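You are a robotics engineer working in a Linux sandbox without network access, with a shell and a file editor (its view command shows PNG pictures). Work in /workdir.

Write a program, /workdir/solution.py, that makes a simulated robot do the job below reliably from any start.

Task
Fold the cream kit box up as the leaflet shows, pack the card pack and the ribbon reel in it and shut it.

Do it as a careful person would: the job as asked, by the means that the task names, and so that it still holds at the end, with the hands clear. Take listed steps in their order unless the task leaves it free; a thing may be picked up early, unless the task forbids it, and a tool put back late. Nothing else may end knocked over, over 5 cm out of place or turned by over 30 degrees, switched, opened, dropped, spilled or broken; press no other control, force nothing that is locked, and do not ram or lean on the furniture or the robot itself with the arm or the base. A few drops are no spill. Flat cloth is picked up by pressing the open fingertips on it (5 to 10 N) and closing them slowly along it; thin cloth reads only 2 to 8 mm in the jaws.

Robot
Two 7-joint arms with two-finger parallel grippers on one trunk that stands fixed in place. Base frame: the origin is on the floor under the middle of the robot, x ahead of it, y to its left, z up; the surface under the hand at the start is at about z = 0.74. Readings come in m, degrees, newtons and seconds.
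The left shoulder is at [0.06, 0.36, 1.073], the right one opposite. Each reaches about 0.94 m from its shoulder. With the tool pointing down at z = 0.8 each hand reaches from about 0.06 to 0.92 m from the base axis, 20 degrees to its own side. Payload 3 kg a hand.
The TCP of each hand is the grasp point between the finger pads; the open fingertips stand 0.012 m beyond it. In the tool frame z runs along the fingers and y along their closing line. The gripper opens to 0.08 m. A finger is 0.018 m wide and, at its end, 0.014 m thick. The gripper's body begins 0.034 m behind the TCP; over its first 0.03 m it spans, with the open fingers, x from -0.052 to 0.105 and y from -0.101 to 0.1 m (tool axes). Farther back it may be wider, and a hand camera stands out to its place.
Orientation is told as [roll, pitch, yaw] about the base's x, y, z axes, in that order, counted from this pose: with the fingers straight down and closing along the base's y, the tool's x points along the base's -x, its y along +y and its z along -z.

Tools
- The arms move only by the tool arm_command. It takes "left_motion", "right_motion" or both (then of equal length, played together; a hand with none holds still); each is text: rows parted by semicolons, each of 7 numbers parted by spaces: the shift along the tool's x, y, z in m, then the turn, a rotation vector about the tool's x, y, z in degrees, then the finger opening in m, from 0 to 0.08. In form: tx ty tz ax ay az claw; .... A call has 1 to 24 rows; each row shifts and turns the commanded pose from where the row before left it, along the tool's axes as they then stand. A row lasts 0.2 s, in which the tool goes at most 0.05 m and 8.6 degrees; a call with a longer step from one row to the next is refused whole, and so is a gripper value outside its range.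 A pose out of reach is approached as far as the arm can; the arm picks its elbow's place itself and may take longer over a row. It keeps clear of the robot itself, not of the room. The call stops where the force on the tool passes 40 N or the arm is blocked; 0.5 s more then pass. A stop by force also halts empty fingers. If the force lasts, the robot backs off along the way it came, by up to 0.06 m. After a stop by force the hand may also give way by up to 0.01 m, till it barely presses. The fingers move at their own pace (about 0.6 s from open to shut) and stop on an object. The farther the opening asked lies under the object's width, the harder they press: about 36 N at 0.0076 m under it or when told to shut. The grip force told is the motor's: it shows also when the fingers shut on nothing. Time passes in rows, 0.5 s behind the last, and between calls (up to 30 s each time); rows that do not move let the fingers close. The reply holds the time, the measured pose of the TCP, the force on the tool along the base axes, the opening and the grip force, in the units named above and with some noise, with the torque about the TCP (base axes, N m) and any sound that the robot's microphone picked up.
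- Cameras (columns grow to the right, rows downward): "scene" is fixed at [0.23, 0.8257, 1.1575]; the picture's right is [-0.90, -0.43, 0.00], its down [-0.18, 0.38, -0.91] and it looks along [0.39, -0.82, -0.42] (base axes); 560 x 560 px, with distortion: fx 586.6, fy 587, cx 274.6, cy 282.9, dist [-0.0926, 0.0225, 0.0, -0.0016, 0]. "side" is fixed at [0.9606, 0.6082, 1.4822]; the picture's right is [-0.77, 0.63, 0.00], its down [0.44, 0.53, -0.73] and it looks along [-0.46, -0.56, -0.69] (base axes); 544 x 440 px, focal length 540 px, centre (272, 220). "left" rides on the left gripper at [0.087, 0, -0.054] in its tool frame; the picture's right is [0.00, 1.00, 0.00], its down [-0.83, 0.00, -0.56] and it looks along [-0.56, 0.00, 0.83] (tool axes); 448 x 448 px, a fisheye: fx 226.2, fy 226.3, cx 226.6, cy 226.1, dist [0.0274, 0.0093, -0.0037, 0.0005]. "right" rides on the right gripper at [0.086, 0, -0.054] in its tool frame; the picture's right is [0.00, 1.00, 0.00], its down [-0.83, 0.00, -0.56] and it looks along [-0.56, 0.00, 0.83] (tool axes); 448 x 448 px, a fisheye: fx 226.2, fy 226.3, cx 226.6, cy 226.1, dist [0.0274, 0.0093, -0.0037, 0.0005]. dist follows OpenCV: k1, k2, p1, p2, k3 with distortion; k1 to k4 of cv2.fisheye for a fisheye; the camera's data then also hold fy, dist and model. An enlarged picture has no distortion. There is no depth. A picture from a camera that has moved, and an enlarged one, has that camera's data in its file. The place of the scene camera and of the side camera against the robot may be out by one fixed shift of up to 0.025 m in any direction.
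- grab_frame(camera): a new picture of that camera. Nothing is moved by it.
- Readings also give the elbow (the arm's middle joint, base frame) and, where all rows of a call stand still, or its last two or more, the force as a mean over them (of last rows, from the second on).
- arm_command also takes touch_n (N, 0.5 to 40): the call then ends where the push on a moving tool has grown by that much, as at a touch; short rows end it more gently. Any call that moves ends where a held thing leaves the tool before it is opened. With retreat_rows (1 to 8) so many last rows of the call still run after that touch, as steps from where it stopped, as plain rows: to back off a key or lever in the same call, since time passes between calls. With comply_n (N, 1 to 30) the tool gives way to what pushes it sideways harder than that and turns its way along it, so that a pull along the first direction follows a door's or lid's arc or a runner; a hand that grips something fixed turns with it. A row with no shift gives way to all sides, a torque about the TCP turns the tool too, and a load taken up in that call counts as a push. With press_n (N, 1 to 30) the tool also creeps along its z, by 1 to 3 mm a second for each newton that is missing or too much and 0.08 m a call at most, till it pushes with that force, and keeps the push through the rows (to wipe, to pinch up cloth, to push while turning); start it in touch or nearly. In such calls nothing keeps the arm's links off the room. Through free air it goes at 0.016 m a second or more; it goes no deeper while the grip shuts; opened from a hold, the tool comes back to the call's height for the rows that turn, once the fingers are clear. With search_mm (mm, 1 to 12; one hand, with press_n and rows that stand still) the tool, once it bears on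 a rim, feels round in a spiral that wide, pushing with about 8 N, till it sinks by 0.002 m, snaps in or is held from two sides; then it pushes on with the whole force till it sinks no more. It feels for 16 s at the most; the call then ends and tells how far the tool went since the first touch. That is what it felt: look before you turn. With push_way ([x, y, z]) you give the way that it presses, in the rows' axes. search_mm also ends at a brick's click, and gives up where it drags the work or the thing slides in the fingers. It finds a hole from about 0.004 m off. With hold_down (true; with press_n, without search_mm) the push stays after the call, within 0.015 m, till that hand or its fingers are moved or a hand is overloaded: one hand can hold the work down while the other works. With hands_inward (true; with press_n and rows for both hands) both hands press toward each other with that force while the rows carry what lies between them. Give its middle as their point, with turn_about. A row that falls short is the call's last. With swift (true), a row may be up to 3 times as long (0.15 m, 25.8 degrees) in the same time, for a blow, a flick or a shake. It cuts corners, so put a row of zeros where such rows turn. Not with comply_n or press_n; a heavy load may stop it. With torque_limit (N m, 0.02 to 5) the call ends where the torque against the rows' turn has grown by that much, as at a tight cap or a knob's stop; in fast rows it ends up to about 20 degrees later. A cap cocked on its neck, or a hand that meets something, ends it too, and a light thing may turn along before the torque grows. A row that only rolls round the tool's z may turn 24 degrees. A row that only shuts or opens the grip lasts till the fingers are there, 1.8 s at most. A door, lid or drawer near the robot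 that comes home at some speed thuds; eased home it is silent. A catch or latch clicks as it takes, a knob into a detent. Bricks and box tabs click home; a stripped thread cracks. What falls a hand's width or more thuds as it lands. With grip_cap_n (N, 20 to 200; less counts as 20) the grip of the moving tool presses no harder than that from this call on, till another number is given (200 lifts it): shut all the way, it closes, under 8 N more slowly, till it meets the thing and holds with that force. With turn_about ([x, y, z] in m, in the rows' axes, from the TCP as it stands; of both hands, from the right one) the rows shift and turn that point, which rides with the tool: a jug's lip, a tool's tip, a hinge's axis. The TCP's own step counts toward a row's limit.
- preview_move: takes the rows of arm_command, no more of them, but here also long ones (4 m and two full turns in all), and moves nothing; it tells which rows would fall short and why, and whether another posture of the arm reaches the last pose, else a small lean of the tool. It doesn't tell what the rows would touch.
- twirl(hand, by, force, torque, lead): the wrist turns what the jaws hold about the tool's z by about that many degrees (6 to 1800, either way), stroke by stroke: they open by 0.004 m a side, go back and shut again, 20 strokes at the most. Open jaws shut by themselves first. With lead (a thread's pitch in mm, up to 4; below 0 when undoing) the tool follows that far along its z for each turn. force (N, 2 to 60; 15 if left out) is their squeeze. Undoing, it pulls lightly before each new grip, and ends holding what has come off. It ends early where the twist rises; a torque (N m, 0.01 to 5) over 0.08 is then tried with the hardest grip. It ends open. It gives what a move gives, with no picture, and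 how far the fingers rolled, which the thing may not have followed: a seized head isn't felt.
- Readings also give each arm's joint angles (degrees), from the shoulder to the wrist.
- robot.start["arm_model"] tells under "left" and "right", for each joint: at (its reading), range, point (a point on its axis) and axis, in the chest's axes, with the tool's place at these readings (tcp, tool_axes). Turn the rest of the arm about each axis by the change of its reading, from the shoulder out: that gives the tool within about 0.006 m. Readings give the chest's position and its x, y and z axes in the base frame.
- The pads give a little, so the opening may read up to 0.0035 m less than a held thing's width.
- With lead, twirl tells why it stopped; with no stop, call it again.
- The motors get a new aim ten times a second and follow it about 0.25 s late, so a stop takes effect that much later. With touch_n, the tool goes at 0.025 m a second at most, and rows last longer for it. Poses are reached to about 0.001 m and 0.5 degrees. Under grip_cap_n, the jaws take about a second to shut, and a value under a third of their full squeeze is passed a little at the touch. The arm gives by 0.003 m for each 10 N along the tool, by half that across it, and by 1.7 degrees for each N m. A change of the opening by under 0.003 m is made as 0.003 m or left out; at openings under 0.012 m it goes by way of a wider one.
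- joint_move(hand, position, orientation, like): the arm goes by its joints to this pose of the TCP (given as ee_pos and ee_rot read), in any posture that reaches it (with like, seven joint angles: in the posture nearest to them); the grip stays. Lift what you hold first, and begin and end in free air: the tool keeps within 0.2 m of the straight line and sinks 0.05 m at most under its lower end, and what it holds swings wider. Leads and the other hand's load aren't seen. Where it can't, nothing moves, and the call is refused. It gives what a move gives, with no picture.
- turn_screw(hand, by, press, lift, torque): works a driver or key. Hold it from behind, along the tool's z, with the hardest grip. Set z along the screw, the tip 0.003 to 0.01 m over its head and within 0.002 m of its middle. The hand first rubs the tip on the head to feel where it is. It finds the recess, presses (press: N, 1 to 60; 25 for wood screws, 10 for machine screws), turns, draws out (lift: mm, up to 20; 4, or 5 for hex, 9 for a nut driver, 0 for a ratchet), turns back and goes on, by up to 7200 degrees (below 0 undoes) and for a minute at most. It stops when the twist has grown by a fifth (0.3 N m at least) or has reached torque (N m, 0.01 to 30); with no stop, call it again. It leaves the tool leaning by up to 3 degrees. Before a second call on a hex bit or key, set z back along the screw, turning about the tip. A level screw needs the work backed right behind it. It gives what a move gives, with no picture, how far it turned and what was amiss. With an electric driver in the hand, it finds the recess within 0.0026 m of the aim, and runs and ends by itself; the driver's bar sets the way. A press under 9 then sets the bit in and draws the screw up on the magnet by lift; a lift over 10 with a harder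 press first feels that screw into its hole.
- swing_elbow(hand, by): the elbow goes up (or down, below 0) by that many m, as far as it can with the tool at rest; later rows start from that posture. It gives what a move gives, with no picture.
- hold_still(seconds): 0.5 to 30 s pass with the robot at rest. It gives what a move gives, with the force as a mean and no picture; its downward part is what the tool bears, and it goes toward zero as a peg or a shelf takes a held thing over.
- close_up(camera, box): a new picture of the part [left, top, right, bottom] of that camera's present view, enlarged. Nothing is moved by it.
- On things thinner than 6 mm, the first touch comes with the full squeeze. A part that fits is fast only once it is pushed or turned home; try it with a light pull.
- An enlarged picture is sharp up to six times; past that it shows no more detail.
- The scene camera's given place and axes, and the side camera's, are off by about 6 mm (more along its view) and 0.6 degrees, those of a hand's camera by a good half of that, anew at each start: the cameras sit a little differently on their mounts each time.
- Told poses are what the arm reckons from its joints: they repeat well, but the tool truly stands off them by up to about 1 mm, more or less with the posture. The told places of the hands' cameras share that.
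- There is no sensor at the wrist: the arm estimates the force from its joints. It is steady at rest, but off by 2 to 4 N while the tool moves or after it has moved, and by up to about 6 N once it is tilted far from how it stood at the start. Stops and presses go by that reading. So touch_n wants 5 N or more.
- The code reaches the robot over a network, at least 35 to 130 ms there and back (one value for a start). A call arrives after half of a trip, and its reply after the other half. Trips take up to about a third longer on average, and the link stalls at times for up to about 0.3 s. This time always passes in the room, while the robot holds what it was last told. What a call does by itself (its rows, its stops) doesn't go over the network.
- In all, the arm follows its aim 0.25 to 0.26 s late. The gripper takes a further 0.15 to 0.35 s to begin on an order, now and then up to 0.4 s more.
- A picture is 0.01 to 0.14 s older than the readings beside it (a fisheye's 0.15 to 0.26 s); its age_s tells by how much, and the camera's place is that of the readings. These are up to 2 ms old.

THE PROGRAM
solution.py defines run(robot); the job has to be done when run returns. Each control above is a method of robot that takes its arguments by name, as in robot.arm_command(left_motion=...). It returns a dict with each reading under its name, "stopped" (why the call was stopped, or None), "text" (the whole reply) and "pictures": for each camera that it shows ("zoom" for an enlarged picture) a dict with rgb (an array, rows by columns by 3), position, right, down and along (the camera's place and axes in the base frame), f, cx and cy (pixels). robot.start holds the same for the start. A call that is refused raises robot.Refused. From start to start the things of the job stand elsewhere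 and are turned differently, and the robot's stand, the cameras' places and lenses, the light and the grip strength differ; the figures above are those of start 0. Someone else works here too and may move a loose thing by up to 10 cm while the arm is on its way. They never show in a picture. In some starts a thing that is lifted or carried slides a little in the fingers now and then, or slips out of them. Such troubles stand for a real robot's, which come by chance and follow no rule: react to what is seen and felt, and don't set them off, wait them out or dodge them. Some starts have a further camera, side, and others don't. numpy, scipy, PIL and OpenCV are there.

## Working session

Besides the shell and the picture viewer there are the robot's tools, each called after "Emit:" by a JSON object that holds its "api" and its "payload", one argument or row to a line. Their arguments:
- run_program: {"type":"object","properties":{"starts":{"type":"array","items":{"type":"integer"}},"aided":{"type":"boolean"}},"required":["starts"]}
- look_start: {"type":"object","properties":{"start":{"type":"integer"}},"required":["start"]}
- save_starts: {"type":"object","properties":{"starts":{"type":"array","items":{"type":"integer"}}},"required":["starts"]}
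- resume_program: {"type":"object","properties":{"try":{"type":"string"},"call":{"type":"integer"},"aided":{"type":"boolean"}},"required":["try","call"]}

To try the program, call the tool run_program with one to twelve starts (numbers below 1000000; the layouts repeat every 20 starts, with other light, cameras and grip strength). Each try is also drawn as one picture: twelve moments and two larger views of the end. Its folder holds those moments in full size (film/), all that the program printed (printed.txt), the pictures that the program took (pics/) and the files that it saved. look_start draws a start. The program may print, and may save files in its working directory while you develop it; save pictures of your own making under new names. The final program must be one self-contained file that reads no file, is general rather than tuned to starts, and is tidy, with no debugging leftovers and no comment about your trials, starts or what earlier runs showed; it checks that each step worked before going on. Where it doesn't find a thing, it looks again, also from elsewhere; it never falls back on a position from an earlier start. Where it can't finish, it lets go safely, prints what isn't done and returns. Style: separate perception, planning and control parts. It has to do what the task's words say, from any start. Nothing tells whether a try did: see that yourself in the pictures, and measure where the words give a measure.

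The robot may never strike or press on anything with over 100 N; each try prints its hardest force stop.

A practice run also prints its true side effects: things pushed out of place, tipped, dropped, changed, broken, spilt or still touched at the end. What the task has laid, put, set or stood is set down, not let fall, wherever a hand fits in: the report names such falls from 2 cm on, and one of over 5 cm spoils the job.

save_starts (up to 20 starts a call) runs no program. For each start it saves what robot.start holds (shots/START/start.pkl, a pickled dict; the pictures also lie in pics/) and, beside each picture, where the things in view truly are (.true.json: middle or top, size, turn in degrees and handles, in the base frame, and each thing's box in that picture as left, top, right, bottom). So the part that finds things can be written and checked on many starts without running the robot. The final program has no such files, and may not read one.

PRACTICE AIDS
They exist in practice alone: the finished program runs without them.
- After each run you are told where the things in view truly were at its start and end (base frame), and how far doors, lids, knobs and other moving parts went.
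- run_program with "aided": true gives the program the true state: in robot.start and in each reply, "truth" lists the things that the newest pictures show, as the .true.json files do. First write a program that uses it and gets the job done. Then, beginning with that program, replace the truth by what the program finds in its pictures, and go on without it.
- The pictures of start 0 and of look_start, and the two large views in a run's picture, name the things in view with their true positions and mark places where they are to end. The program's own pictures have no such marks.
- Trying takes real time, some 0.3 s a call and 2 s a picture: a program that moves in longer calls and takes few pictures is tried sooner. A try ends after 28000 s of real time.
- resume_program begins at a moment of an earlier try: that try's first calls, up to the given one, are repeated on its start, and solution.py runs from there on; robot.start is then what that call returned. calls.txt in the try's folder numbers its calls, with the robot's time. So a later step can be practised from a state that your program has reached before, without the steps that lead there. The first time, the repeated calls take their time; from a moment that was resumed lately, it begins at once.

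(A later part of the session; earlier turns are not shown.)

View /tmp/m.png

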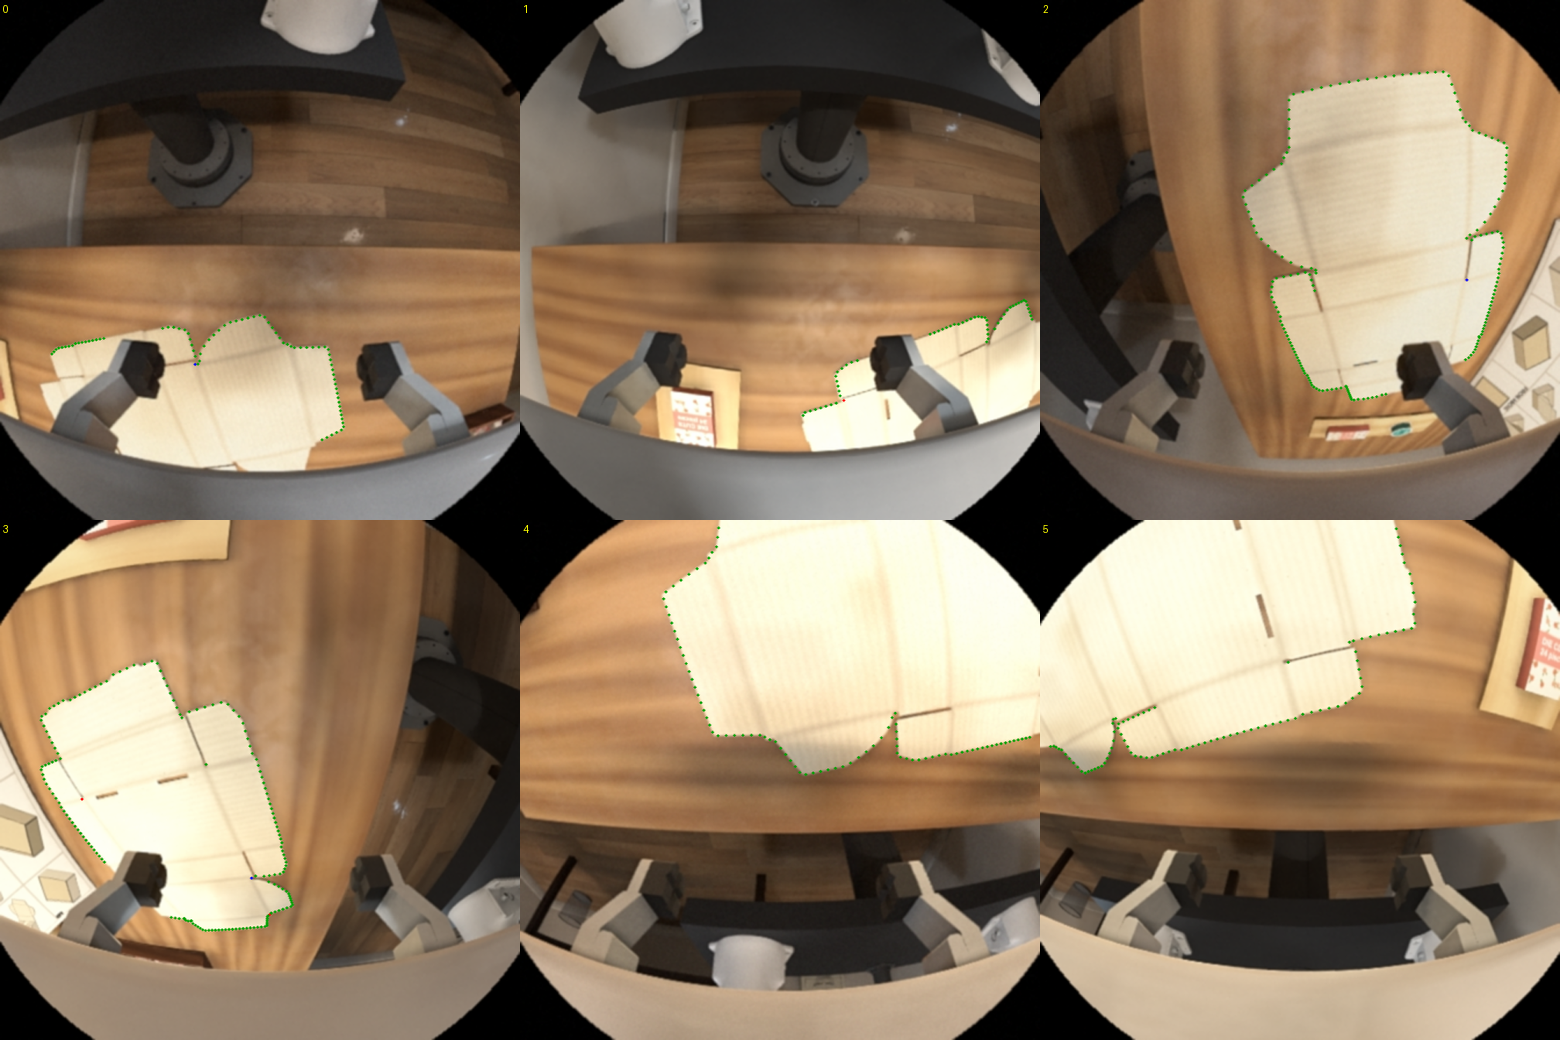

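```bash
cd /workdir && ls -la . src dev && wc -l src/*.py && cat src/a_geometry.py
```

```text
.:
total 92
drwxr-xr-x  8 agent agent  4096 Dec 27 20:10 .
drwxr-xr-x 22 root  root   4096 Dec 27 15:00 ..
drwxr-xr-x  3 agent agent  4096 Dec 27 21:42 dev
drwxr-xr-x  2 agent agent  4096 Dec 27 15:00 pics
drwxr-xr-x 74 agent agent  4096 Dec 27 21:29 runs
drwxr-xr-x 22 agent agent  4096 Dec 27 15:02 shots
-rw-r--r--  1 agent agent 57906 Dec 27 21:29 solution.py
drwxr-xr-x  2 agent agent  4096 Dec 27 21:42 src
drwxr-xr-x  3 agent agent  4096 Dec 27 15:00 start0

dev:
total 14344
drwxr-xr-x 3 agent agent    4096 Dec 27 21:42 .
drwxr-xr-x 8 agent agent    4096 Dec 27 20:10 ..
drwxr-xr-x 2 agent agent    4096 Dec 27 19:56 __pycache__
-rwxr-xr-x 1 agent agent     488 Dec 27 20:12 build.sh
-rw-r--r-- 1 agent agent    4647 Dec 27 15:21 clear.py
-rw-r--r-- 1 agent agent     431 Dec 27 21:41 data.py
-rw-r--r-- 1 agent agent    3065 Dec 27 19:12 dry.py
-rw-r--r-- 1 agent agent    4889 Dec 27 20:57 dry2.py
-rwxr-xr-x 1 agent agent     247 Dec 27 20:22 drys.sh
-rw-r--r-- 1 agent agent    1234 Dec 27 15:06 e1.py
-rw-r--r-- 1 agent agent      65 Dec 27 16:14 e10.py
-rw-r--r-- 1 agent agent     258 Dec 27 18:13 e11.py
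-rw-r--r-- 1 agent agent     451 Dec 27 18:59 e12.py
-rw-r--r-- 1 agent agent    1044 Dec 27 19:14 e13.py
-rw-r--r-- 1 agent agent    2931 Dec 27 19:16 e14.py
-rw-r--r-- 1 agent agent    1086 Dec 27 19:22 e15.py
-rw-r--r-- 1 agent agent    2560 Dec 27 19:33 e16.py
-rw-r--r-- 1 agent agent    2233 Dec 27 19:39 e17.py
-rw-r--r-- 1 agent agent    1593 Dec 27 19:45 e18.py
-rw-r--r-- 1 agent agent    1242 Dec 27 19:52 e19.py
-rw-r--r-- 1 agent agent    1371 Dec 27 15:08 e2.py
-rw-r--r-- 1 agent agent    1803 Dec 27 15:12 e3.py
-rw-r--r-- 1 agent agent    1391 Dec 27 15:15 e4.py
-rw-r--r-- 1 agent agent    1784 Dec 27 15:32 e5.py
-rw-r--r-- 1 agent agent    1337 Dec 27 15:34 e6.py
-rw-r--r-- 1 agent agent    2347 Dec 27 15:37 e7.py
-rw-r--r-- 1 agent agent    1546 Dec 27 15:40 e8.py
-rw-r--r-- 1 agent agent    1082 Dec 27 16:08 e9.py
-rw-r--r-- 1 agent agent   14995 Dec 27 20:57 e_job_v1.txt
-rw-r--r-- 1 agent agent     320 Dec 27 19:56 full.py
-rw-r--r-- 1 agent agent    1169 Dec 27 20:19 ikfit.py
-rw-r--r-- 1 agent agent     451 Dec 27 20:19 ikreal.py
-rwxr-xr-x 1 agent agent     238 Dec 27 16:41 last.sh
-rw-r--r-- 1 agent agent    6580 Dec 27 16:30 lib.py
-rw-r--r-- 1 agent agent     824 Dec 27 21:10 lockrec.py
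-rw-r--r-- 1 agent agent  724742 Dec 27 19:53 m.png
-rw-r--r-- 1 agent agent 1794237 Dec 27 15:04 m2.png
-rw-r--r-- 1 agent agent 4050483 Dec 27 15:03 m_left.png
-rw-r--r-- 1 agent agent 3779228 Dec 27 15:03 m_right.png
-rw-r--r-- 1 agent agent 4088220 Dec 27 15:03 m_scene.png
-rwxr-xr-x 1 agent agent     104 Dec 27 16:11 mk.sh
-rw-r--r-- 1 agent agent    4816 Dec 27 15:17 model.py
-rw-r--r-- 1 agent agent     817 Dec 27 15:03 mont.py
-rw-r--r-- 1 agent agent    2205 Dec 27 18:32 opt.py
-rw-r--r-- 1 agent agent    9156 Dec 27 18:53 prim.py
-rw-r--r-- 1 agent agent    1250 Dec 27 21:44 pv.py
-rw-r--r-- 1 agent agent     807 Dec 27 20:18 rec.py
-rw-r--r-- 1 agent agent     811 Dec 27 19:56 scan.py
-rw-r--r-- 1 agent agent   10220 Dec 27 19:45 st.py
-rw-r--r-- 1 agent agent    4819 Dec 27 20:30 swopt.py
-rw-r--r-- 1 agent agent     526 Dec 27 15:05 truth.py
-rw-r--r-- 1 agent agent     440 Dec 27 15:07 util.py

src:
total 92
drwxr-xr-x 2 agent agent  4096 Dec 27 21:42 .
drwxr-xr-x 8 agent agent  4096 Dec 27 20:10 ..
-rw-r--r-- 1 agent agent  6086 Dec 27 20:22 a_geometry.py
-rw-r--r-- 1 agent agent 12400 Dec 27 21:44 b_perception.py
-rw-r--r-- 1 agent agent 15275 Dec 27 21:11 c_planning.py
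-rw-r--r-- 1 agent agent  9643 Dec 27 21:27 d_arms.py
-rw-r--r-- 1 agent agent 18763 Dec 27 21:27 e_job.py
-rw-r--r-- 1 agent agent  5754 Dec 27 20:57 x_hook.py
-rw-r--r-- 1 agent agent  2341 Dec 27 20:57 y_truth.py
  167 src/a_geometry.py
  253 src/b_perception.py
  314 src/c_planning.py
  208 src/d_arms.py
  425 src/e_job.py
   60 src/x_hook.py
   38 src/y_truth.py
 1465 total
"""Folds the cream kit box, packs the card pack and the ribbon reel in it and shuts it.

Card springs back, so every crease is bent past its angle by one hand while the other holds
the box down. The hand cameras follow the box and its creases, and each step is checked.

Lengths are in mm, angles in degrees, forces in N. The box frame has its origin on the table
under the middle of the base; X runs across the box, away from the robot, and Y toward the lid.
"""
from collections import namedtuple

import cv2
import numpy as np
from scipy.optimize import least_squares
from scipy.spatial.transform import Rotation

# ======================================================================================
# Geometry
# ======================================================================================

LEFT, RIGHT = HANDS = ("left", "right")
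NEAR, FAR = -1, 1
X, Y, Z = np.eye(3)
DOWN = np.diag([-1.0, 1.0, -1.0])
TABLE_Z = 740.0

# The gripper, in its tool frame.
TIP = 12.0
HALF_WIDTH = 9.0
THICKNESS = 14.0
WIDE_OPEN = 80.0

Pose = namedtuple("Pose", "position axes gap")


def vec(*values):
    return np.array(values, float)


def unit(vector):
    return vector / np.maximum(np.linalg.norm(vector, axis=-1, keepdims=True), 1e-9)


def heading(angle):
    return vec(np.cos(np.radians(angle)), np.sin(np.radians(angle)))


def turn(axis, angle):
    return cv2.Rodrigues(np.asarray(axis, float) * np.radians(angle))[0]


def attitude(yaw, lean_x=0.0, lean_y=0.0):
    """Axes of a downward tool whose top leans toward +X and +Y by the given angles."""
    return turn(X, -lean_y) @ turn(Y, lean_x) @ turn(Z, yaw) @ DOWN


def at(point, axes, gap=None, tool_point=(0, 0, TIP)):
    """The pose that puts a point of the tool at a point in space. No gap: the jaws stay."""
    return Pose(vec(*point) - axes @ vec(*tool_point), axes, gap)


def moved(pose, shift):
    return pose._replace(position=pose.position + shift)


def blend(first, last, count):
    """count evenly spaced values after first, ending with last."""
    return np.linspace(first, last, count + 1)[1:]


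class Unfinished(Exception):
    """The job cannot go on."""


# ======================================================================================
# The box: panels of the flat blank and the creases between them
# ======================================================================================

CARD = 3.0
MID = CARD / 2
HALF_X, HALF_Y = 86.5, 66.5
WALL = 53.0
WALL_TOP = 7.0
INNER_WALL = 51.0
TAB = 3.0
EAR_HINGE = 63.3
LID = 123.1
WING_HINGE, WING = 82.0, 44.5
FLAP = 44.3
RIM = MID + WALL
LID_HINGE = HALF_Y + WALL
FLAP_HINGE = LID_HINGE + LID
INNER_END = -(HALF_Y + WALL + WALL_TOP + INNER_WALL)

Panel = namedtuple("Panel", "parent hinge outward outline")


def part(kind, side):
    return ("far " if side == FAR else "near ") + kind


def blank_panels():
    def whole(half):
        return np.array(half + [(-x, y) for x, y in reversed(half)], float)

    top, inner = -HALF_Y - WALL, -HALF_Y - WALL - WALL_TOP
    panels = {
        "base": Panel(None, None, None, whole([(HALF_X, -HALF_Y), (HALF_X, HALF_Y)])),
        "front wall": Panel("base", -HALF_Y * Y, -Y,
                            whole([(HALF_X, -HALF_Y), (88, -73), (88, top)])),
        "wall top": Panel("front wall", top * Y, -Y, whole([(84, top), (84, inner)])),
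        "inner wall": Panel("wall top", inner * Y, -Y, whole([
            (83.7, inner), (81, INNER_END), (65.5, INNER_END), (63.5, INNER_END - TAB),
            (31.5, INNER_END - TAB), (29.5, INNER_END)])),
        "back wall": Panel("base", HALF_Y * Y, Y, whole([(HALF_X, HALF_Y), (HALF_X, LID_HINGE)])),
        "lid": Panel("back wall", LID_HINGE * Y, Y, whole([(82.5, LID_HINGE), (82.5, FLAP_HINGE)])),
        "flap": Panel("lid", FLAP_HINGE * Y, Y, whole([(77, FLAP_HINGE), (65.3, FLAP_HINGE + FLAP)])),
    }
    side_wall = np.array([(HALF_X, -63.5), (HALF_X + WALL, -63.5), (HALF_X + WALL, 63.5), (HALF_X, 63.5)])
    ear = np.array([(89.5, EAR_HINGE), (137.3, EAR_HINGE), (137.3, 103), (128, 123), (89.5, 123)])
    wing = np.array([(WING_HINGE, 125.5), (90.5, 127.5), (100, 133.5), (108.5, 143), (118, 158),
                     (WING_HINGE + WING, 175), (WING_HINGE + WING, 219), (WING_HINGE, 236)])
    for side in (NEAR, FAR):
        wall = part("side", side)
        panels[wall] = Panel("base", side * HALF_X * X, side * X, side_wall * (side, 1))
        panels[part("front ear", side)] = Panel(wall, -EAR_HINGE * Y, -Y, ear * (side, -1))
        panels[part("back ear", side)] = Panel(wall, EAR_HINGE * Y, Y, ear * (side, 1))
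        panels[part("wing", side)] = Panel("lid", side * WING_HINGE * X, side * X, wing * (side, 1))
    return panels


PANELS = blank_panels()
CREASES = [name for name in PANELS if name != "base"]


class Box:
    """Where the box stands and how far each crease is folded."""

    def __init__(self, x, y, yaw, angles=None):
        self.x, self.y, self.yaw = float(x), float(y), float(yaw)
        self.angles = dict(angles or dict.fromkeys(CREASES, 0.0))
        self.place = vec(x, y, yaw)
        self.origin = vec(x, y, TABLE_Z)
        self.axes = turn(Z, yaw)

    def placed(self, x, y, yaw):
        return Box(x, y, yaw, self.angles)

    def folded(self, angles):
        return Box(self.x, self.y, self.yaw, {**self.angles, **angles})

    def to_world(self, pose):
        return Pose(self.origin + self.axes @ pose.position, self.axes @ pose.axes, pose.gap)

    def from_world(self, pose):
        return Pose((pose.position - self.origin) @ self.axes, self.axes.T @ pose.axes, pose.gap)

    def frames(self):
        """For each panel, the rotation and shift from flat blank to world coordinates."""
        frames = {"base": (self.axes, self.origin)}
        for name in CREASES:
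            parent, hinge, outward, _ = PANELS[name]
            axes, shift = frames[parent]
            fold = turn((outward[1], -outward[0], 0), self.angles[name])
            pivot = hinge + MID * Z
            frames[name] = axes @ fold, shift + axes @ (pivot - fold @ pivot)
        return frames
```

```bash
cd /workdir && cat src/b_perception.py && cat src/y_truth.py && cat src/x_hook.py
```

```text
# ======================================================================================
# Perception: the hand cameras' pictures
# ======================================================================================

FIELD_OF_VIEW = 60.0


def hand_blocks(gap):
    """Low and high corners of blocks that enclose a gripper, in its tool frame."""
    fingers = [((-half_x, side * (gap / 2 + out) - half_y, -40), (half_x, side * (gap / 2 + out) + half_y, end))
               for side in (-1, 1) for half_x, out, half_y, end in ((12, 8, 11, 14), (14, 17, 20, -8))]
    return np.array(fingers + [((-56, -105, -250), (25, 105, -31))], float)


def crosses(origin, points, low, high):
    """Whether the line from origin to each point passes through an axis-aligned block."""
    way = points - origin + 1e-9
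    first, second = (low - origin) / way, (high - origin) / way
    enter, leave = np.minimum(first, second).max(axis=-1), np.maximum(first, second).min(axis=-1)
    return np.maximum(enter, 0) < np.minimum(leave, 1)


def sample(image, pixels):
    """The image's values at pixel positions of any shape."""
    flat = pixels.reshape(-1, 2).astype(np.float32)
    rows = np.pad(flat, ((0, 256 - len(flat) % 256), (0, 0))).reshape(-1, 256, 2)
    values = cv2.remap(image, rows, None, cv2.INTER_LINEAR, borderMode=cv2.BORDER_REPLICATE)
    return values.reshape(-1, *image.shape[2:])[:len(flat)].reshape(pixels.shape[:-1] + image.shape[2:])


class View:
    """One picture of a hand camera, with both hands' poses when it was taken."""

    def __init__(self, hand, picture, poses, error):
        self.hand, self.poses = hand, poses
        self.told_position = 1000 * vec(*picture["position"])
        self.told_axes = np.array([picture[key] for key in ("right", "down", "along")], float).T
        self.focal, self.centre = vec(picture["f"], picture["fy"]), vec(picture["cx"], picture["cy"])
        self.distortion = picture["dist"]
        self.rgb = cv2.GaussianBlur(np.asarray(picture["rgb"], np.float32), (0, 0), 0.6)
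        self.blue = np.ascontiguousarray(self.rgb[..., 2])
        self.mount(error)

    def mount(self, error):
        """Corrects the camera's told place by a shift and a turn along its own axes."""
        self.position = self.told_position + self.told_axes @ error[:3]
        self.axes = self.told_axes @ turn(error[3:], 1)

    def project(self, points):
        local = (points - self.position) @ self.axes
        aside = np.maximum(np.hypot(local[..., 0], local[..., 1]), 1e-9)
        angle = np.minimum(np.arctan2(aside, local[..., 2]), 1.4)
        bent = angle * (1 + sum(k * angle ** (2 * power + 2) for power, k in enumerate(self.distortion)))
        return self.centre + self.focal * local[..., :2] * (bent / aside)[..., None]

    def sees(self, points):
        """Whether points lie within the picture and clear of both hands."""
        pixels = self.project(points)
        seen = unit(points - self.position) @ self.axes[:, 2] > heading(FIELD_OF_VIEW)[0]
        seen &= np.all((pixels > 6) & (pixels < vec(*self.blue.shape[::-1]) - 7), axis=-1)
        for position, axes, gap in self.poses.values():
            origin, local = (self.position - position) @ axes, (points - position) @ axes
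            for low, high in hand_blocks(gap):
                seen &= ~crosses(origin, local, low, high)
        return seen


# ======================================================================================
# Perception: fitting the box's edges to the pictures
# ======================================================================================

NAMES = list(PANELS)
LABEL_CORNER = vec(-150, -190)

# Relative brightness, in blue, of what meets at an edge.
CUT_TONE, TABLE_TONE = -0.15, 0.25


def panel_labels():
    """The flat blank as a map of panel numbers, 1 mm a cell; -1 beside it."""
    labels = np.full((490, 300), -1, np.int32)
    for number, panel in enumerate(PANELS.values()):
        cv2.fillPoly(labels, [np.int32((panel.outline - LABEL_CORNER) * 8)], number, shift=3)
    return labels


LABELS = panel_labels()


def panel_at(points):
    cells = np.clip(np.round(points - LABEL_CORNER), 0, vec(*LABELS.shape[::-1]) - 1).astype(int)
    return LABELS[cells[..., 1], cells[..., 0]]


def border_samples(spacing=7.0):
    """Points on the panels' borders: place, outward way, panel, and the panel joined there or -1."""
    rows = []
    for number, panel in enumerate(PANELS.values()):
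        for first, last in zip(panel.outline, np.roll(panel.outline, -1, axis=0)):
            count, outward = int(np.linalg.norm(last - first) / spacing), unit(last - first)[::-1] * (1, -1)
            for point in first + np.outer((np.arange(count) + 0.5) / count, last - first):
                way = outward if panel_at(point - 2 * outward) == number else -outward
                other = panel_at(point + 2 * way)
                joined = other >= 0 and PANELS[NAMES[max(number, other)]].parent == NAMES[min(number, other)]
                rows.append(((*point, MID), (*way, 0), number, other if joined else -1))
    return [np.array(column) for column in zip(*rows)]


BORDER, OUTWARD, OWNER, JOINED = border_samples()


def stacked_frames(box):
    axes, shifts = zip(*box.frames().values())
    return np.array(axes), np.array(shifts)


def carried(axes, vectors):
    return np.einsum("nij,nj->ni", axes, vectors)


def first_hits(axes, shifts, origin, points):
    """The first panel on the ray from origin through each point (-1: none), and how far off it is."""
    starts = np.einsum("pji,pj->pi", axes, origin - shifts)[:, None]
    ways = unit(points - origin) @ axes + 1e-9
    distance = (np.where(starts[..., 2] > MID, CARD, 0) - starts[..., 2]) / ways[..., 2]
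    within = panel_at(starts[..., :2] + distance[..., None] * ways[..., :2]) == np.arange(len(axes))[:, None]
    distance = np.where(within & (distance > 0), distance, np.inf)
    return np.where(np.isfinite(distance.min(axis=0)), distance.argmin(axis=0), -1), distance.min(axis=0)


class Edges:
    """The stretches of panel borders that a view should show, and how each should look.

    Across a border lie the panel's face, its dark cut edge if that is in sight, and the
    background. Faces are bright where they look up and dim where they stand.
    """

    def __init__(self, view, box):
        axes, shifts = stacked_frames(box)
        facing = np.sign(np.einsum("pj,pj->p", axes[:, :, 2], view.position - shifts) - MID + 1e-9)
        tones = np.r_[np.interp(facing * axes[:, 2, 2], (0.1, 0.75), (0.1, 1.0)), TABLE_TONE]
        folds = np.clip([0, *box.angles.values()], 0, 100)[np.maximum(OWNER, JOINED)] * (JOINED >= 0)
        flat = BORDER + MID * facing[OWNER, None] * (Z - np.tan(np.radians(folds / 2))[:, None] * OUTWARD)

        points = carried(axes[OWNER], flat) + shifts[OWNER]
        across = facing[OWNER, None] * unit(np.cross(points - view.position,
                                                     carried(axes[OWNER], np.cross(Z, OUTWARD))))
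        cut = np.maximum(-CARD * facing[OWNER] * (axes[OWNER, :, 2] * across).sum(axis=1), 0) * (JOINED < 0)
        pixels = view.project(points)
        normals = view.project(points + across) - pixels
        scale = np.maximum(np.linalg.norm(normals, axis=1), 1e-3)

        clear, heights = view.sees(points), []
        for offset in (-2 / scale, cut + 2 / scale):
            hit, distance = first_hits(axes, shifts, view.position, points + offset[:, None] * across)
            clear &= (hit == OWNER) | (hit == JOINED) | (distance > np.linalg.norm(points - view.position, axis=1))
            heights.append(tones[hit] - CUT_TONE)
        fall, rise = heights
        contrast = np.sqrt(np.abs(fall ** 2 + rise ** 2 - 2 * fall * rise * np.exp(-(cut * scale / 2.4) ** 2)))
        use = clear & (contrast > 0.33)

        self.view, self.owner, self.flat = view, OWNER[use], flat[use]
        self.pixels, self.normals, self.cut = pixels[use], unit(normals[use]), (cut * scale)[use]
        self.fall, self.rise = fall[use] / contrast[use], rise[use] / contrast[use]
        self.offsets = self.strengths = None

    def match(self, reach):
        """Finds each edge within reach pixels along its normal, and its strength from 0 to 1."""
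        steps = np.arange(-reach - 1.0, reach + 1.1, 0.5)
        sideways = np.arange(-3, 3.1, 1.5)[:, None, None, None] * (self.normals[:, None, ::-1] * (1, -1))

        def profile(start):
            line = self.pixels[:, None] + (start[:, None] + steps)[..., None] * self.normals[:, None]
            return sample(self.view.blue, line + sideways).mean(axis=0)

        near, far = profile(0 * self.cut), profile(self.cut)
        response = (self.rise[:, None] * (far[:, 3:] - far[:, :-3]) - self.fall[:, None] * (near[:, 3:] - near[:, :-3]))
        response /= (near + far).mean(axis=1, keepdims=True) / 2 + 12
        steps = steps[3:] - 0.75
        inner = response[:, 1:-1]
        peaks = np.where((inner >= response[:, :-2]) & (inner >= response[:, 2:]), inner, 0)
        rows, best = np.arange(len(peaks)), np.argmax(peaks * (1 - 0.5 * (steps[1:-1] / reach) ** 2), axis=1)
        before, peak, after = (response[rows, best + k] for k in range(3))
        self.offsets = steps[best + 1] + np.clip(0.25 * (after - before) / (2 * peak - before - after + 1e-6), -1, 1)
        self.strengths = np.clip((peaks[rows, best] - 0.04) / 0.1, 0, 1)
        return self

    def misses(self, axes, shifts):
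        """How far, in pixels, the box with these frames lies off the edges that were found."""
        pixels = self.view.project(carried(axes[self.owner], self.flat) + shifts[self.owner])
        return self.strengths * (((pixels - self.pixels) * self.normals).sum(axis=1) - self.offsets)


def support(views, box):
    """For each expected stretch of edge, from 0 to 1, how well the pictures bear it out."""
    found = [Edges(view, box).match(2.5) for view in views]
    return np.concatenate([edges.strengths * np.exp(-(edges.offsets / 2.2) ** 2) for edges in found])


def merit(views, box):
    return (support(views, box) - 0.3).sum()


def softened(misses, scale):
    """Residuals whose squares grow only slowly beyond scale."""
    return np.sign(misses) * scale * np.sqrt(np.log1p((misses / scale) ** 2))


def refine(views, box, reaches, freedom=0.0):
    """Fits the box's place, and with freedom (degrees) its creases, to the edges found near it."""
    def varied(change):
        return Box(*(start.place + change[:3]), {name: start.angles[name] + bend for name, bend in
                                                 zip(CREASES, np.r_[change[3:], np.zeros(len(CREASES))])})

    def residuals(change):
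        frames = stacked_frames(varied(change))
        return np.r_[softened(np.concatenate([edges.misses(*frames) for edges in found]), reach / 4), change / spread]

    start, spread = box, np.r_[3, 3, 1, np.full(len(CREASES) * (freedom > 0), freedom)]
    change = np.zeros(len(spread))
    for reach in reaches:
        found = [Edges(view, box).match(reach) for view in views]
        change = least_squares(residuals, change, x_scale=spread, max_nfev=8).x
        box = varied(change)
    return box


def scan_crease(views, box, name):
    """The box with this crease at the angle that the pictures bear out best."""
    angles = np.r_[box.angles[name], np.arange(-16, 121, 4)]
    return max((box.folded({name: angle}) for angle in angles), key=lambda trial: merit(views, trial))


def fit_mounts(views, box):
    """Each hand camera's error of mounting, and the flat blank's place, from several views of it."""
    def apply(values):
        errors = dict(zip(HANDS, values[3:].reshape(2, 6)))
        for view in views:
            view.mount(errors[view.hand])
        return errors, box.placed(*(box.place + values[:3]))

    def residuals(values):
        frames = stacked_frames(apply(values)[1])
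        return np.r_[softened(np.concatenate([edges.misses(*frames) for edges in found]), reach / 4),
                     3 * values / spread]

    spread = np.r_[50, 50, 20, np.tile((2.5, 2.5, 2.5, 0.3, 0.3, 0.3), 2)]
    values = np.zeros(len(spread))
    for reach in (14, 8, 4, 3):
        found = [Edges(view, apply(values)[1]).match(reach) for view in views]
        values = least_squares(residuals, values, x_scale=spread, max_nfev=10).x
    return apply(values)
Thing=namedtuple('Thing','position yaw bottom width')
class TrueTable:
    def __init__(s,T,box):
        s.rects=[]; s.near_edge=box.x-250
        if 'goods board' in T: t=T['goods board']; s.rects.append((vec(*t['centre'][:2])*1000,t['yaw'],vec(60,150)))
        if 'leaflet' in T: t=T['leaflet']; s.rects.append((vec(*t['centre'][:2])*1000,t['yaw'],vec(210,96.5)))
    def room(s,p):
        out=np.full(p.shape[:-1],99.0)
        for c,yaw,h in s.rects:
            q=np.abs((p-c)@turn(Z,yaw)[:2,:2])-h
            out=np.minimum(out,np.linalg.norm(np.maximum(q,0),axis=-1)+np.minimum(q.max(-1),0))
        return out
class Eyes:
    def __init__(s,robot,arms): s.robot,s.arms=robot,arms; s.old=None
    def shoot(s,tag,prior=None,expected=None):
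        for h in HANDS:
            if not PICTURES: break
            s.robot.grab_frame(camera=h)
        b=s.robot.true_box()
        with open('looks.jsonl','a') as f:
            print(json.dumps(dict(tag=tag,n=s.robot.n,box=[b.x,b.y,b.yaw],angles=b.angles,expected=expected,tilt=s.robot.T['cream kit box']['tilt'],stale=[n for n,t in TRUE_NAMES.items() if s.robot.T.get(t,{'n':0})['n']<s.robot.n-2],
                prior=prior and [prior.x,prior.y,prior.yaw,prior.angles],things={k:s.robot.T.get(k) for k in ('card pack','ribbon reel','goods board','leaflet')},
                hands={h:[list(s.arms.pose(h).position),s.arms.pose(h).axes.tolist(),s.arms.pose(h).gap] for h in HANDS})),file=f)
        log(f'  #{s.robot.n} {tag} {brief(b,s.old)}',f"tilt{s.robot.T['cream kit box']['tilt']}" if s.robot.T['cream kit box']['tilt'] else ''); s.old=b
        return b
    def find_blank(s): return s.shoot('survey')
    def add_views(s): s.shoot('calib')
    def calibrate(s,box): return s.robot.true_box()
    def map_table(s,b):
        t=TrueTable(s.robot.T,b); log('  goal',choose_place(t),len(t.rects)); return t
    def follow(s,box,expected): return s.shoot('look',box,expected)
    def find_box(s,box,expected): return s.shoot('PARK',box,expected)
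    def find_thing(s,name):
        t=s.robot.T[name]; p=vec(*t['centre'])*1000
        s.arms.travel({RIGHT:[at((p[0],p[1],TABLE_Z+130),attitude(0),WIDE_OPEN)]}); s.shoot('thing')
        t=s.robot.T[name]; p=vec(*t['centre'])*1000
        return Thing(p,(t['yaw']+180)%180-90,p[2]-8,55 if name=='card pack' else 52)
PICTURES=True

# ---------------------------------------------------------------- practice hook
import json, pickle, traceback
np.set_printoptions(precision=1, suppress=True, linewidth=200)
def log(*a):
    with open('log.txt','a') as f: print(*a,file=f)
TRUE_NAMES={'front wall':'front wall','wall top':'wall top','inner wall':'inner wall','back wall':'back wall','lid':'lid','flap':'lid flap'}
for _s,_w in ((NEAR,'left'),(FAR,'right')):
    TRUE_NAMES.update({part('side',_s):_w+' side',part('front ear',_s):_w+' front ear',part('back ear',_s):_w+' back ear',part('wing',_s):_w+' lid wing'})
SHORT={n:''.join(w[0] for w in n.split()) for n in CREASES}; SHORT.update({'front wall':'FW','wall top':'WT','inner wall':'IW','back wall':'BW','lid':'L','flap':'F'})
class Rec:
    def __init__(s,robot,n=0):
        s.robot=robot; s.start=robot.start; s.n=n; s.T={}; s.calls=[]; s.note(robot.start); s.last=robot.start; s.Refused=robot.Refused
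    def note(s,r):
        for t in r.get('truth',[]): s.T[t['name'].replace('cream kit box ','')]=dict(t,n=s.n)
    def __getattr__(s,name):
        def call(**kw):
            r=getattr(s.robot,name)(**kw); s.n+=1; s.note(r)
            if 'left_ee_pos' in r: s.last=r
            s.calls.append((s.n,name,kw,{k:v for k,v in r.items() if k not in ('pictures','truth','text')},{k:t.get('now') for k,t in s.T.items() if 'now' in t and t['n']==s.n},s.T.get('cream kit box')))
            extra=[l for l in r.get('text','').split('\n') if l.strip() and not l.startswith(('t:','left_','right_','chest','left joints','right joints','stops so far'))]
            if extra and name not in ('grab_frame','close_up') and 'touch_n' not in kw: log(f'   #{s.n} !',' / '.join(extra)[-160:])
            return r
        return call
    def true_box(s,old=None,fresh=3):
        T=s.T
        if 'cream kit box' not in T: return None
        b=T['cream kit box']; ang={n:(T[t]['now'] if t in T else 0.0) for n,t in TRUE_NAMES.items()}
        box=Box(b['centre'][0]*1000,b['centre'][1]*1000,b['yaw'],ang)
        use=[n for n in ('front wall','back wall','lid','flap','near side','far side','wall top') if TRUE_NAMES[n] in T and T[TRUE_NAMES[n]]['n']==b['n']]
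        F=box.frames(); A=np.array([box.origin]+[F[n][0]@(PANELS[n].hinge+MID*Z)+F[n][1] for n in use])[:,:2]
        B=np.array([b['centre']]+[T[TRUE_NAMES[n]]['pivot'] for n in use])[:,:2]*1000
        a,c=A-A.mean(0),B-B.mean(0); d=np.degrees(np.arctan2((a[:,0]*c[:,1]-a[:,1]*c[:,0]).sum(),(a*c).sum()+1e4))
        o=B.mean(0)+turn(Z,d)[:2,:2]@(A[0]-A.mean(0))
        return Box(o[0],o[1],box.yaw+d,ang)
def brief(box,old=None):
    return f"({box.x:.1f},{box.y:.1f},{box.yaw:.1f}) "+' '.join(f'{SHORT[n]}={a:.0f}' for n,a in box.angles.items() if abs(a-(old.angles[n] if old else 0))>1.5)
def practise(robot,cls,first=None,last=None,n=0,prepare=None):
    global REC,P
    if 'arm_model' not in robot.start: robot.start['arm_model']=ARM_MODEL
    REC=Rec(robot,n); P=cls(REC)
    try:
        if prepare: prepare(P)
        else: P.survey(); P.park(); P.inspect({})
        stages=P.stages(); names=[s.what for s in stages]; i0=[i for i,s in enumerate(names) if first in s][0] if first else 0; i1=[i for i,s in enumerate(names) if last in s][0] if last else len(names)
        for st in stages[i0:i1+1]:
            def action(st=st):
                log(f'== #{REC.n} t={REC.last["t"]:.0f} {st.what}')
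                try: st.action()
                except Blocked as e:
                    log(f'BLOCKED #{REC.n}',str(e)[:60],[f'{f.name}:{f.lineno}' for f in traceback.extract_tb(e.__traceback__)[1:] if f.name not in ('move','travel')]); raise
            P.carry_out(st._replace(action=action))
        log(f'== #{REC.n} end',brief(REC.true_box()) if REC.true_box() else '')
    except Exception as e:
        log(f'FAIL #{REC.n}',repr(e)[:200],[f'{f.name}:{f.lineno}' for f in traceback.extract_tb(e.__traceback__)[1:]],'\n  ',brief(REC.true_box()) if REC.true_box() else '','\n  ',REC.last['left_joint angles'],REC.last['right_joint angles'],REC.last['left_ft_force'],REC.last['right_ft_force'])
        REC.grab_frame(camera='scene')
    pickle.dump(REC.calls,open('rec.pkl','wb'))
def from_truth(P):
    P.box=P.eyes.shoot('resume'); P.table=TrueTable(REC.T,P.box); P.goal=P.box.place
ARM_MODEL={'left': {'at': [17.8, 14.94, 4.77, 103.96, -1.48, 61.18, 23.02], 'range': [[-164.0, 164.0], [-99.0, 99.0], [-164.0, 164.0], [6.0, 174.0], [-164.0, 164.0], [-33.0, 179.0], [-209.0, 119.0]], 'point': [[0.06, 0.36, 0.0], [0.06, 0.36, 0.0], [0.1376, 0.3351, 0.3053], [0.2111, 0.3043, 0.2841], [0.5579, 0.1586, 0.171], [0.5579, 0.1586, 0.171], [0.6388, 0.1241, 0.064]], 'axis': [[0.0, 0.0, -1.0], [0.3057, 0.9521, 0.0], [-0.2455, 0.0788, -0.9662], [0.3812, 0.9242, -0.0215], [-0.8057, 0.3436, 0.4826], [0.3928, 0.9196, 0.0011], [0.0, -0.0012, 1.0]], 'slides': [False, False, False, False, False, False, False], 'tcp': [0.6388, 0.1243, -0.036], 'tool_axes': [[-1.0, 0.0019, 0.0], [0.0019, 1.0, 0.0012], [0.0, 0.0012, -1.0]]}, 'right': {'at': [2.01, -28.75, 4.63, 147.84, 2.53, 60.84, 4.8], 'range': [[-164.0, 164.0], [-99.0, 99.0], [-164.0, 164.0], [6.0, 174.0], [-164.0, 164.0], [-33.0, 179.0], [-209.0,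 119.0]], 'point': [[0.06, -0.36, 0.0], [0.06, -0.36, 0.0], [-0.0919, -0.3653, 0.277], [-0.0201, -0.3562, 0.3166], [0.3538, -0.3209, 0.2016], [0.3538, -0.3209, 0.2016], [0.4415, -0.3135, 0.0946]], 'axis': [[0.0, 0.0, 1.0], [-0.0351, 0.9994, 0.0], [-0.4807, -0.0169, 0.8767], [-0.1057, 0.9936, -0.0388], [0.8703, 0.0736, -0.4869], [-0.0844, 0.9964, -0.0003], [0.0004, -0.0003, -1.0]], 'slides': [False, False, False, False, False, False, False], 'tcp': [0.4416, -0.3135, -0.0054], 'tool_axes': [[-1.0, -0.0007, -0.0004], [-0.0007, 1.0, -0.0003], [0.0004, -0.0003, -1.0]]}}
```

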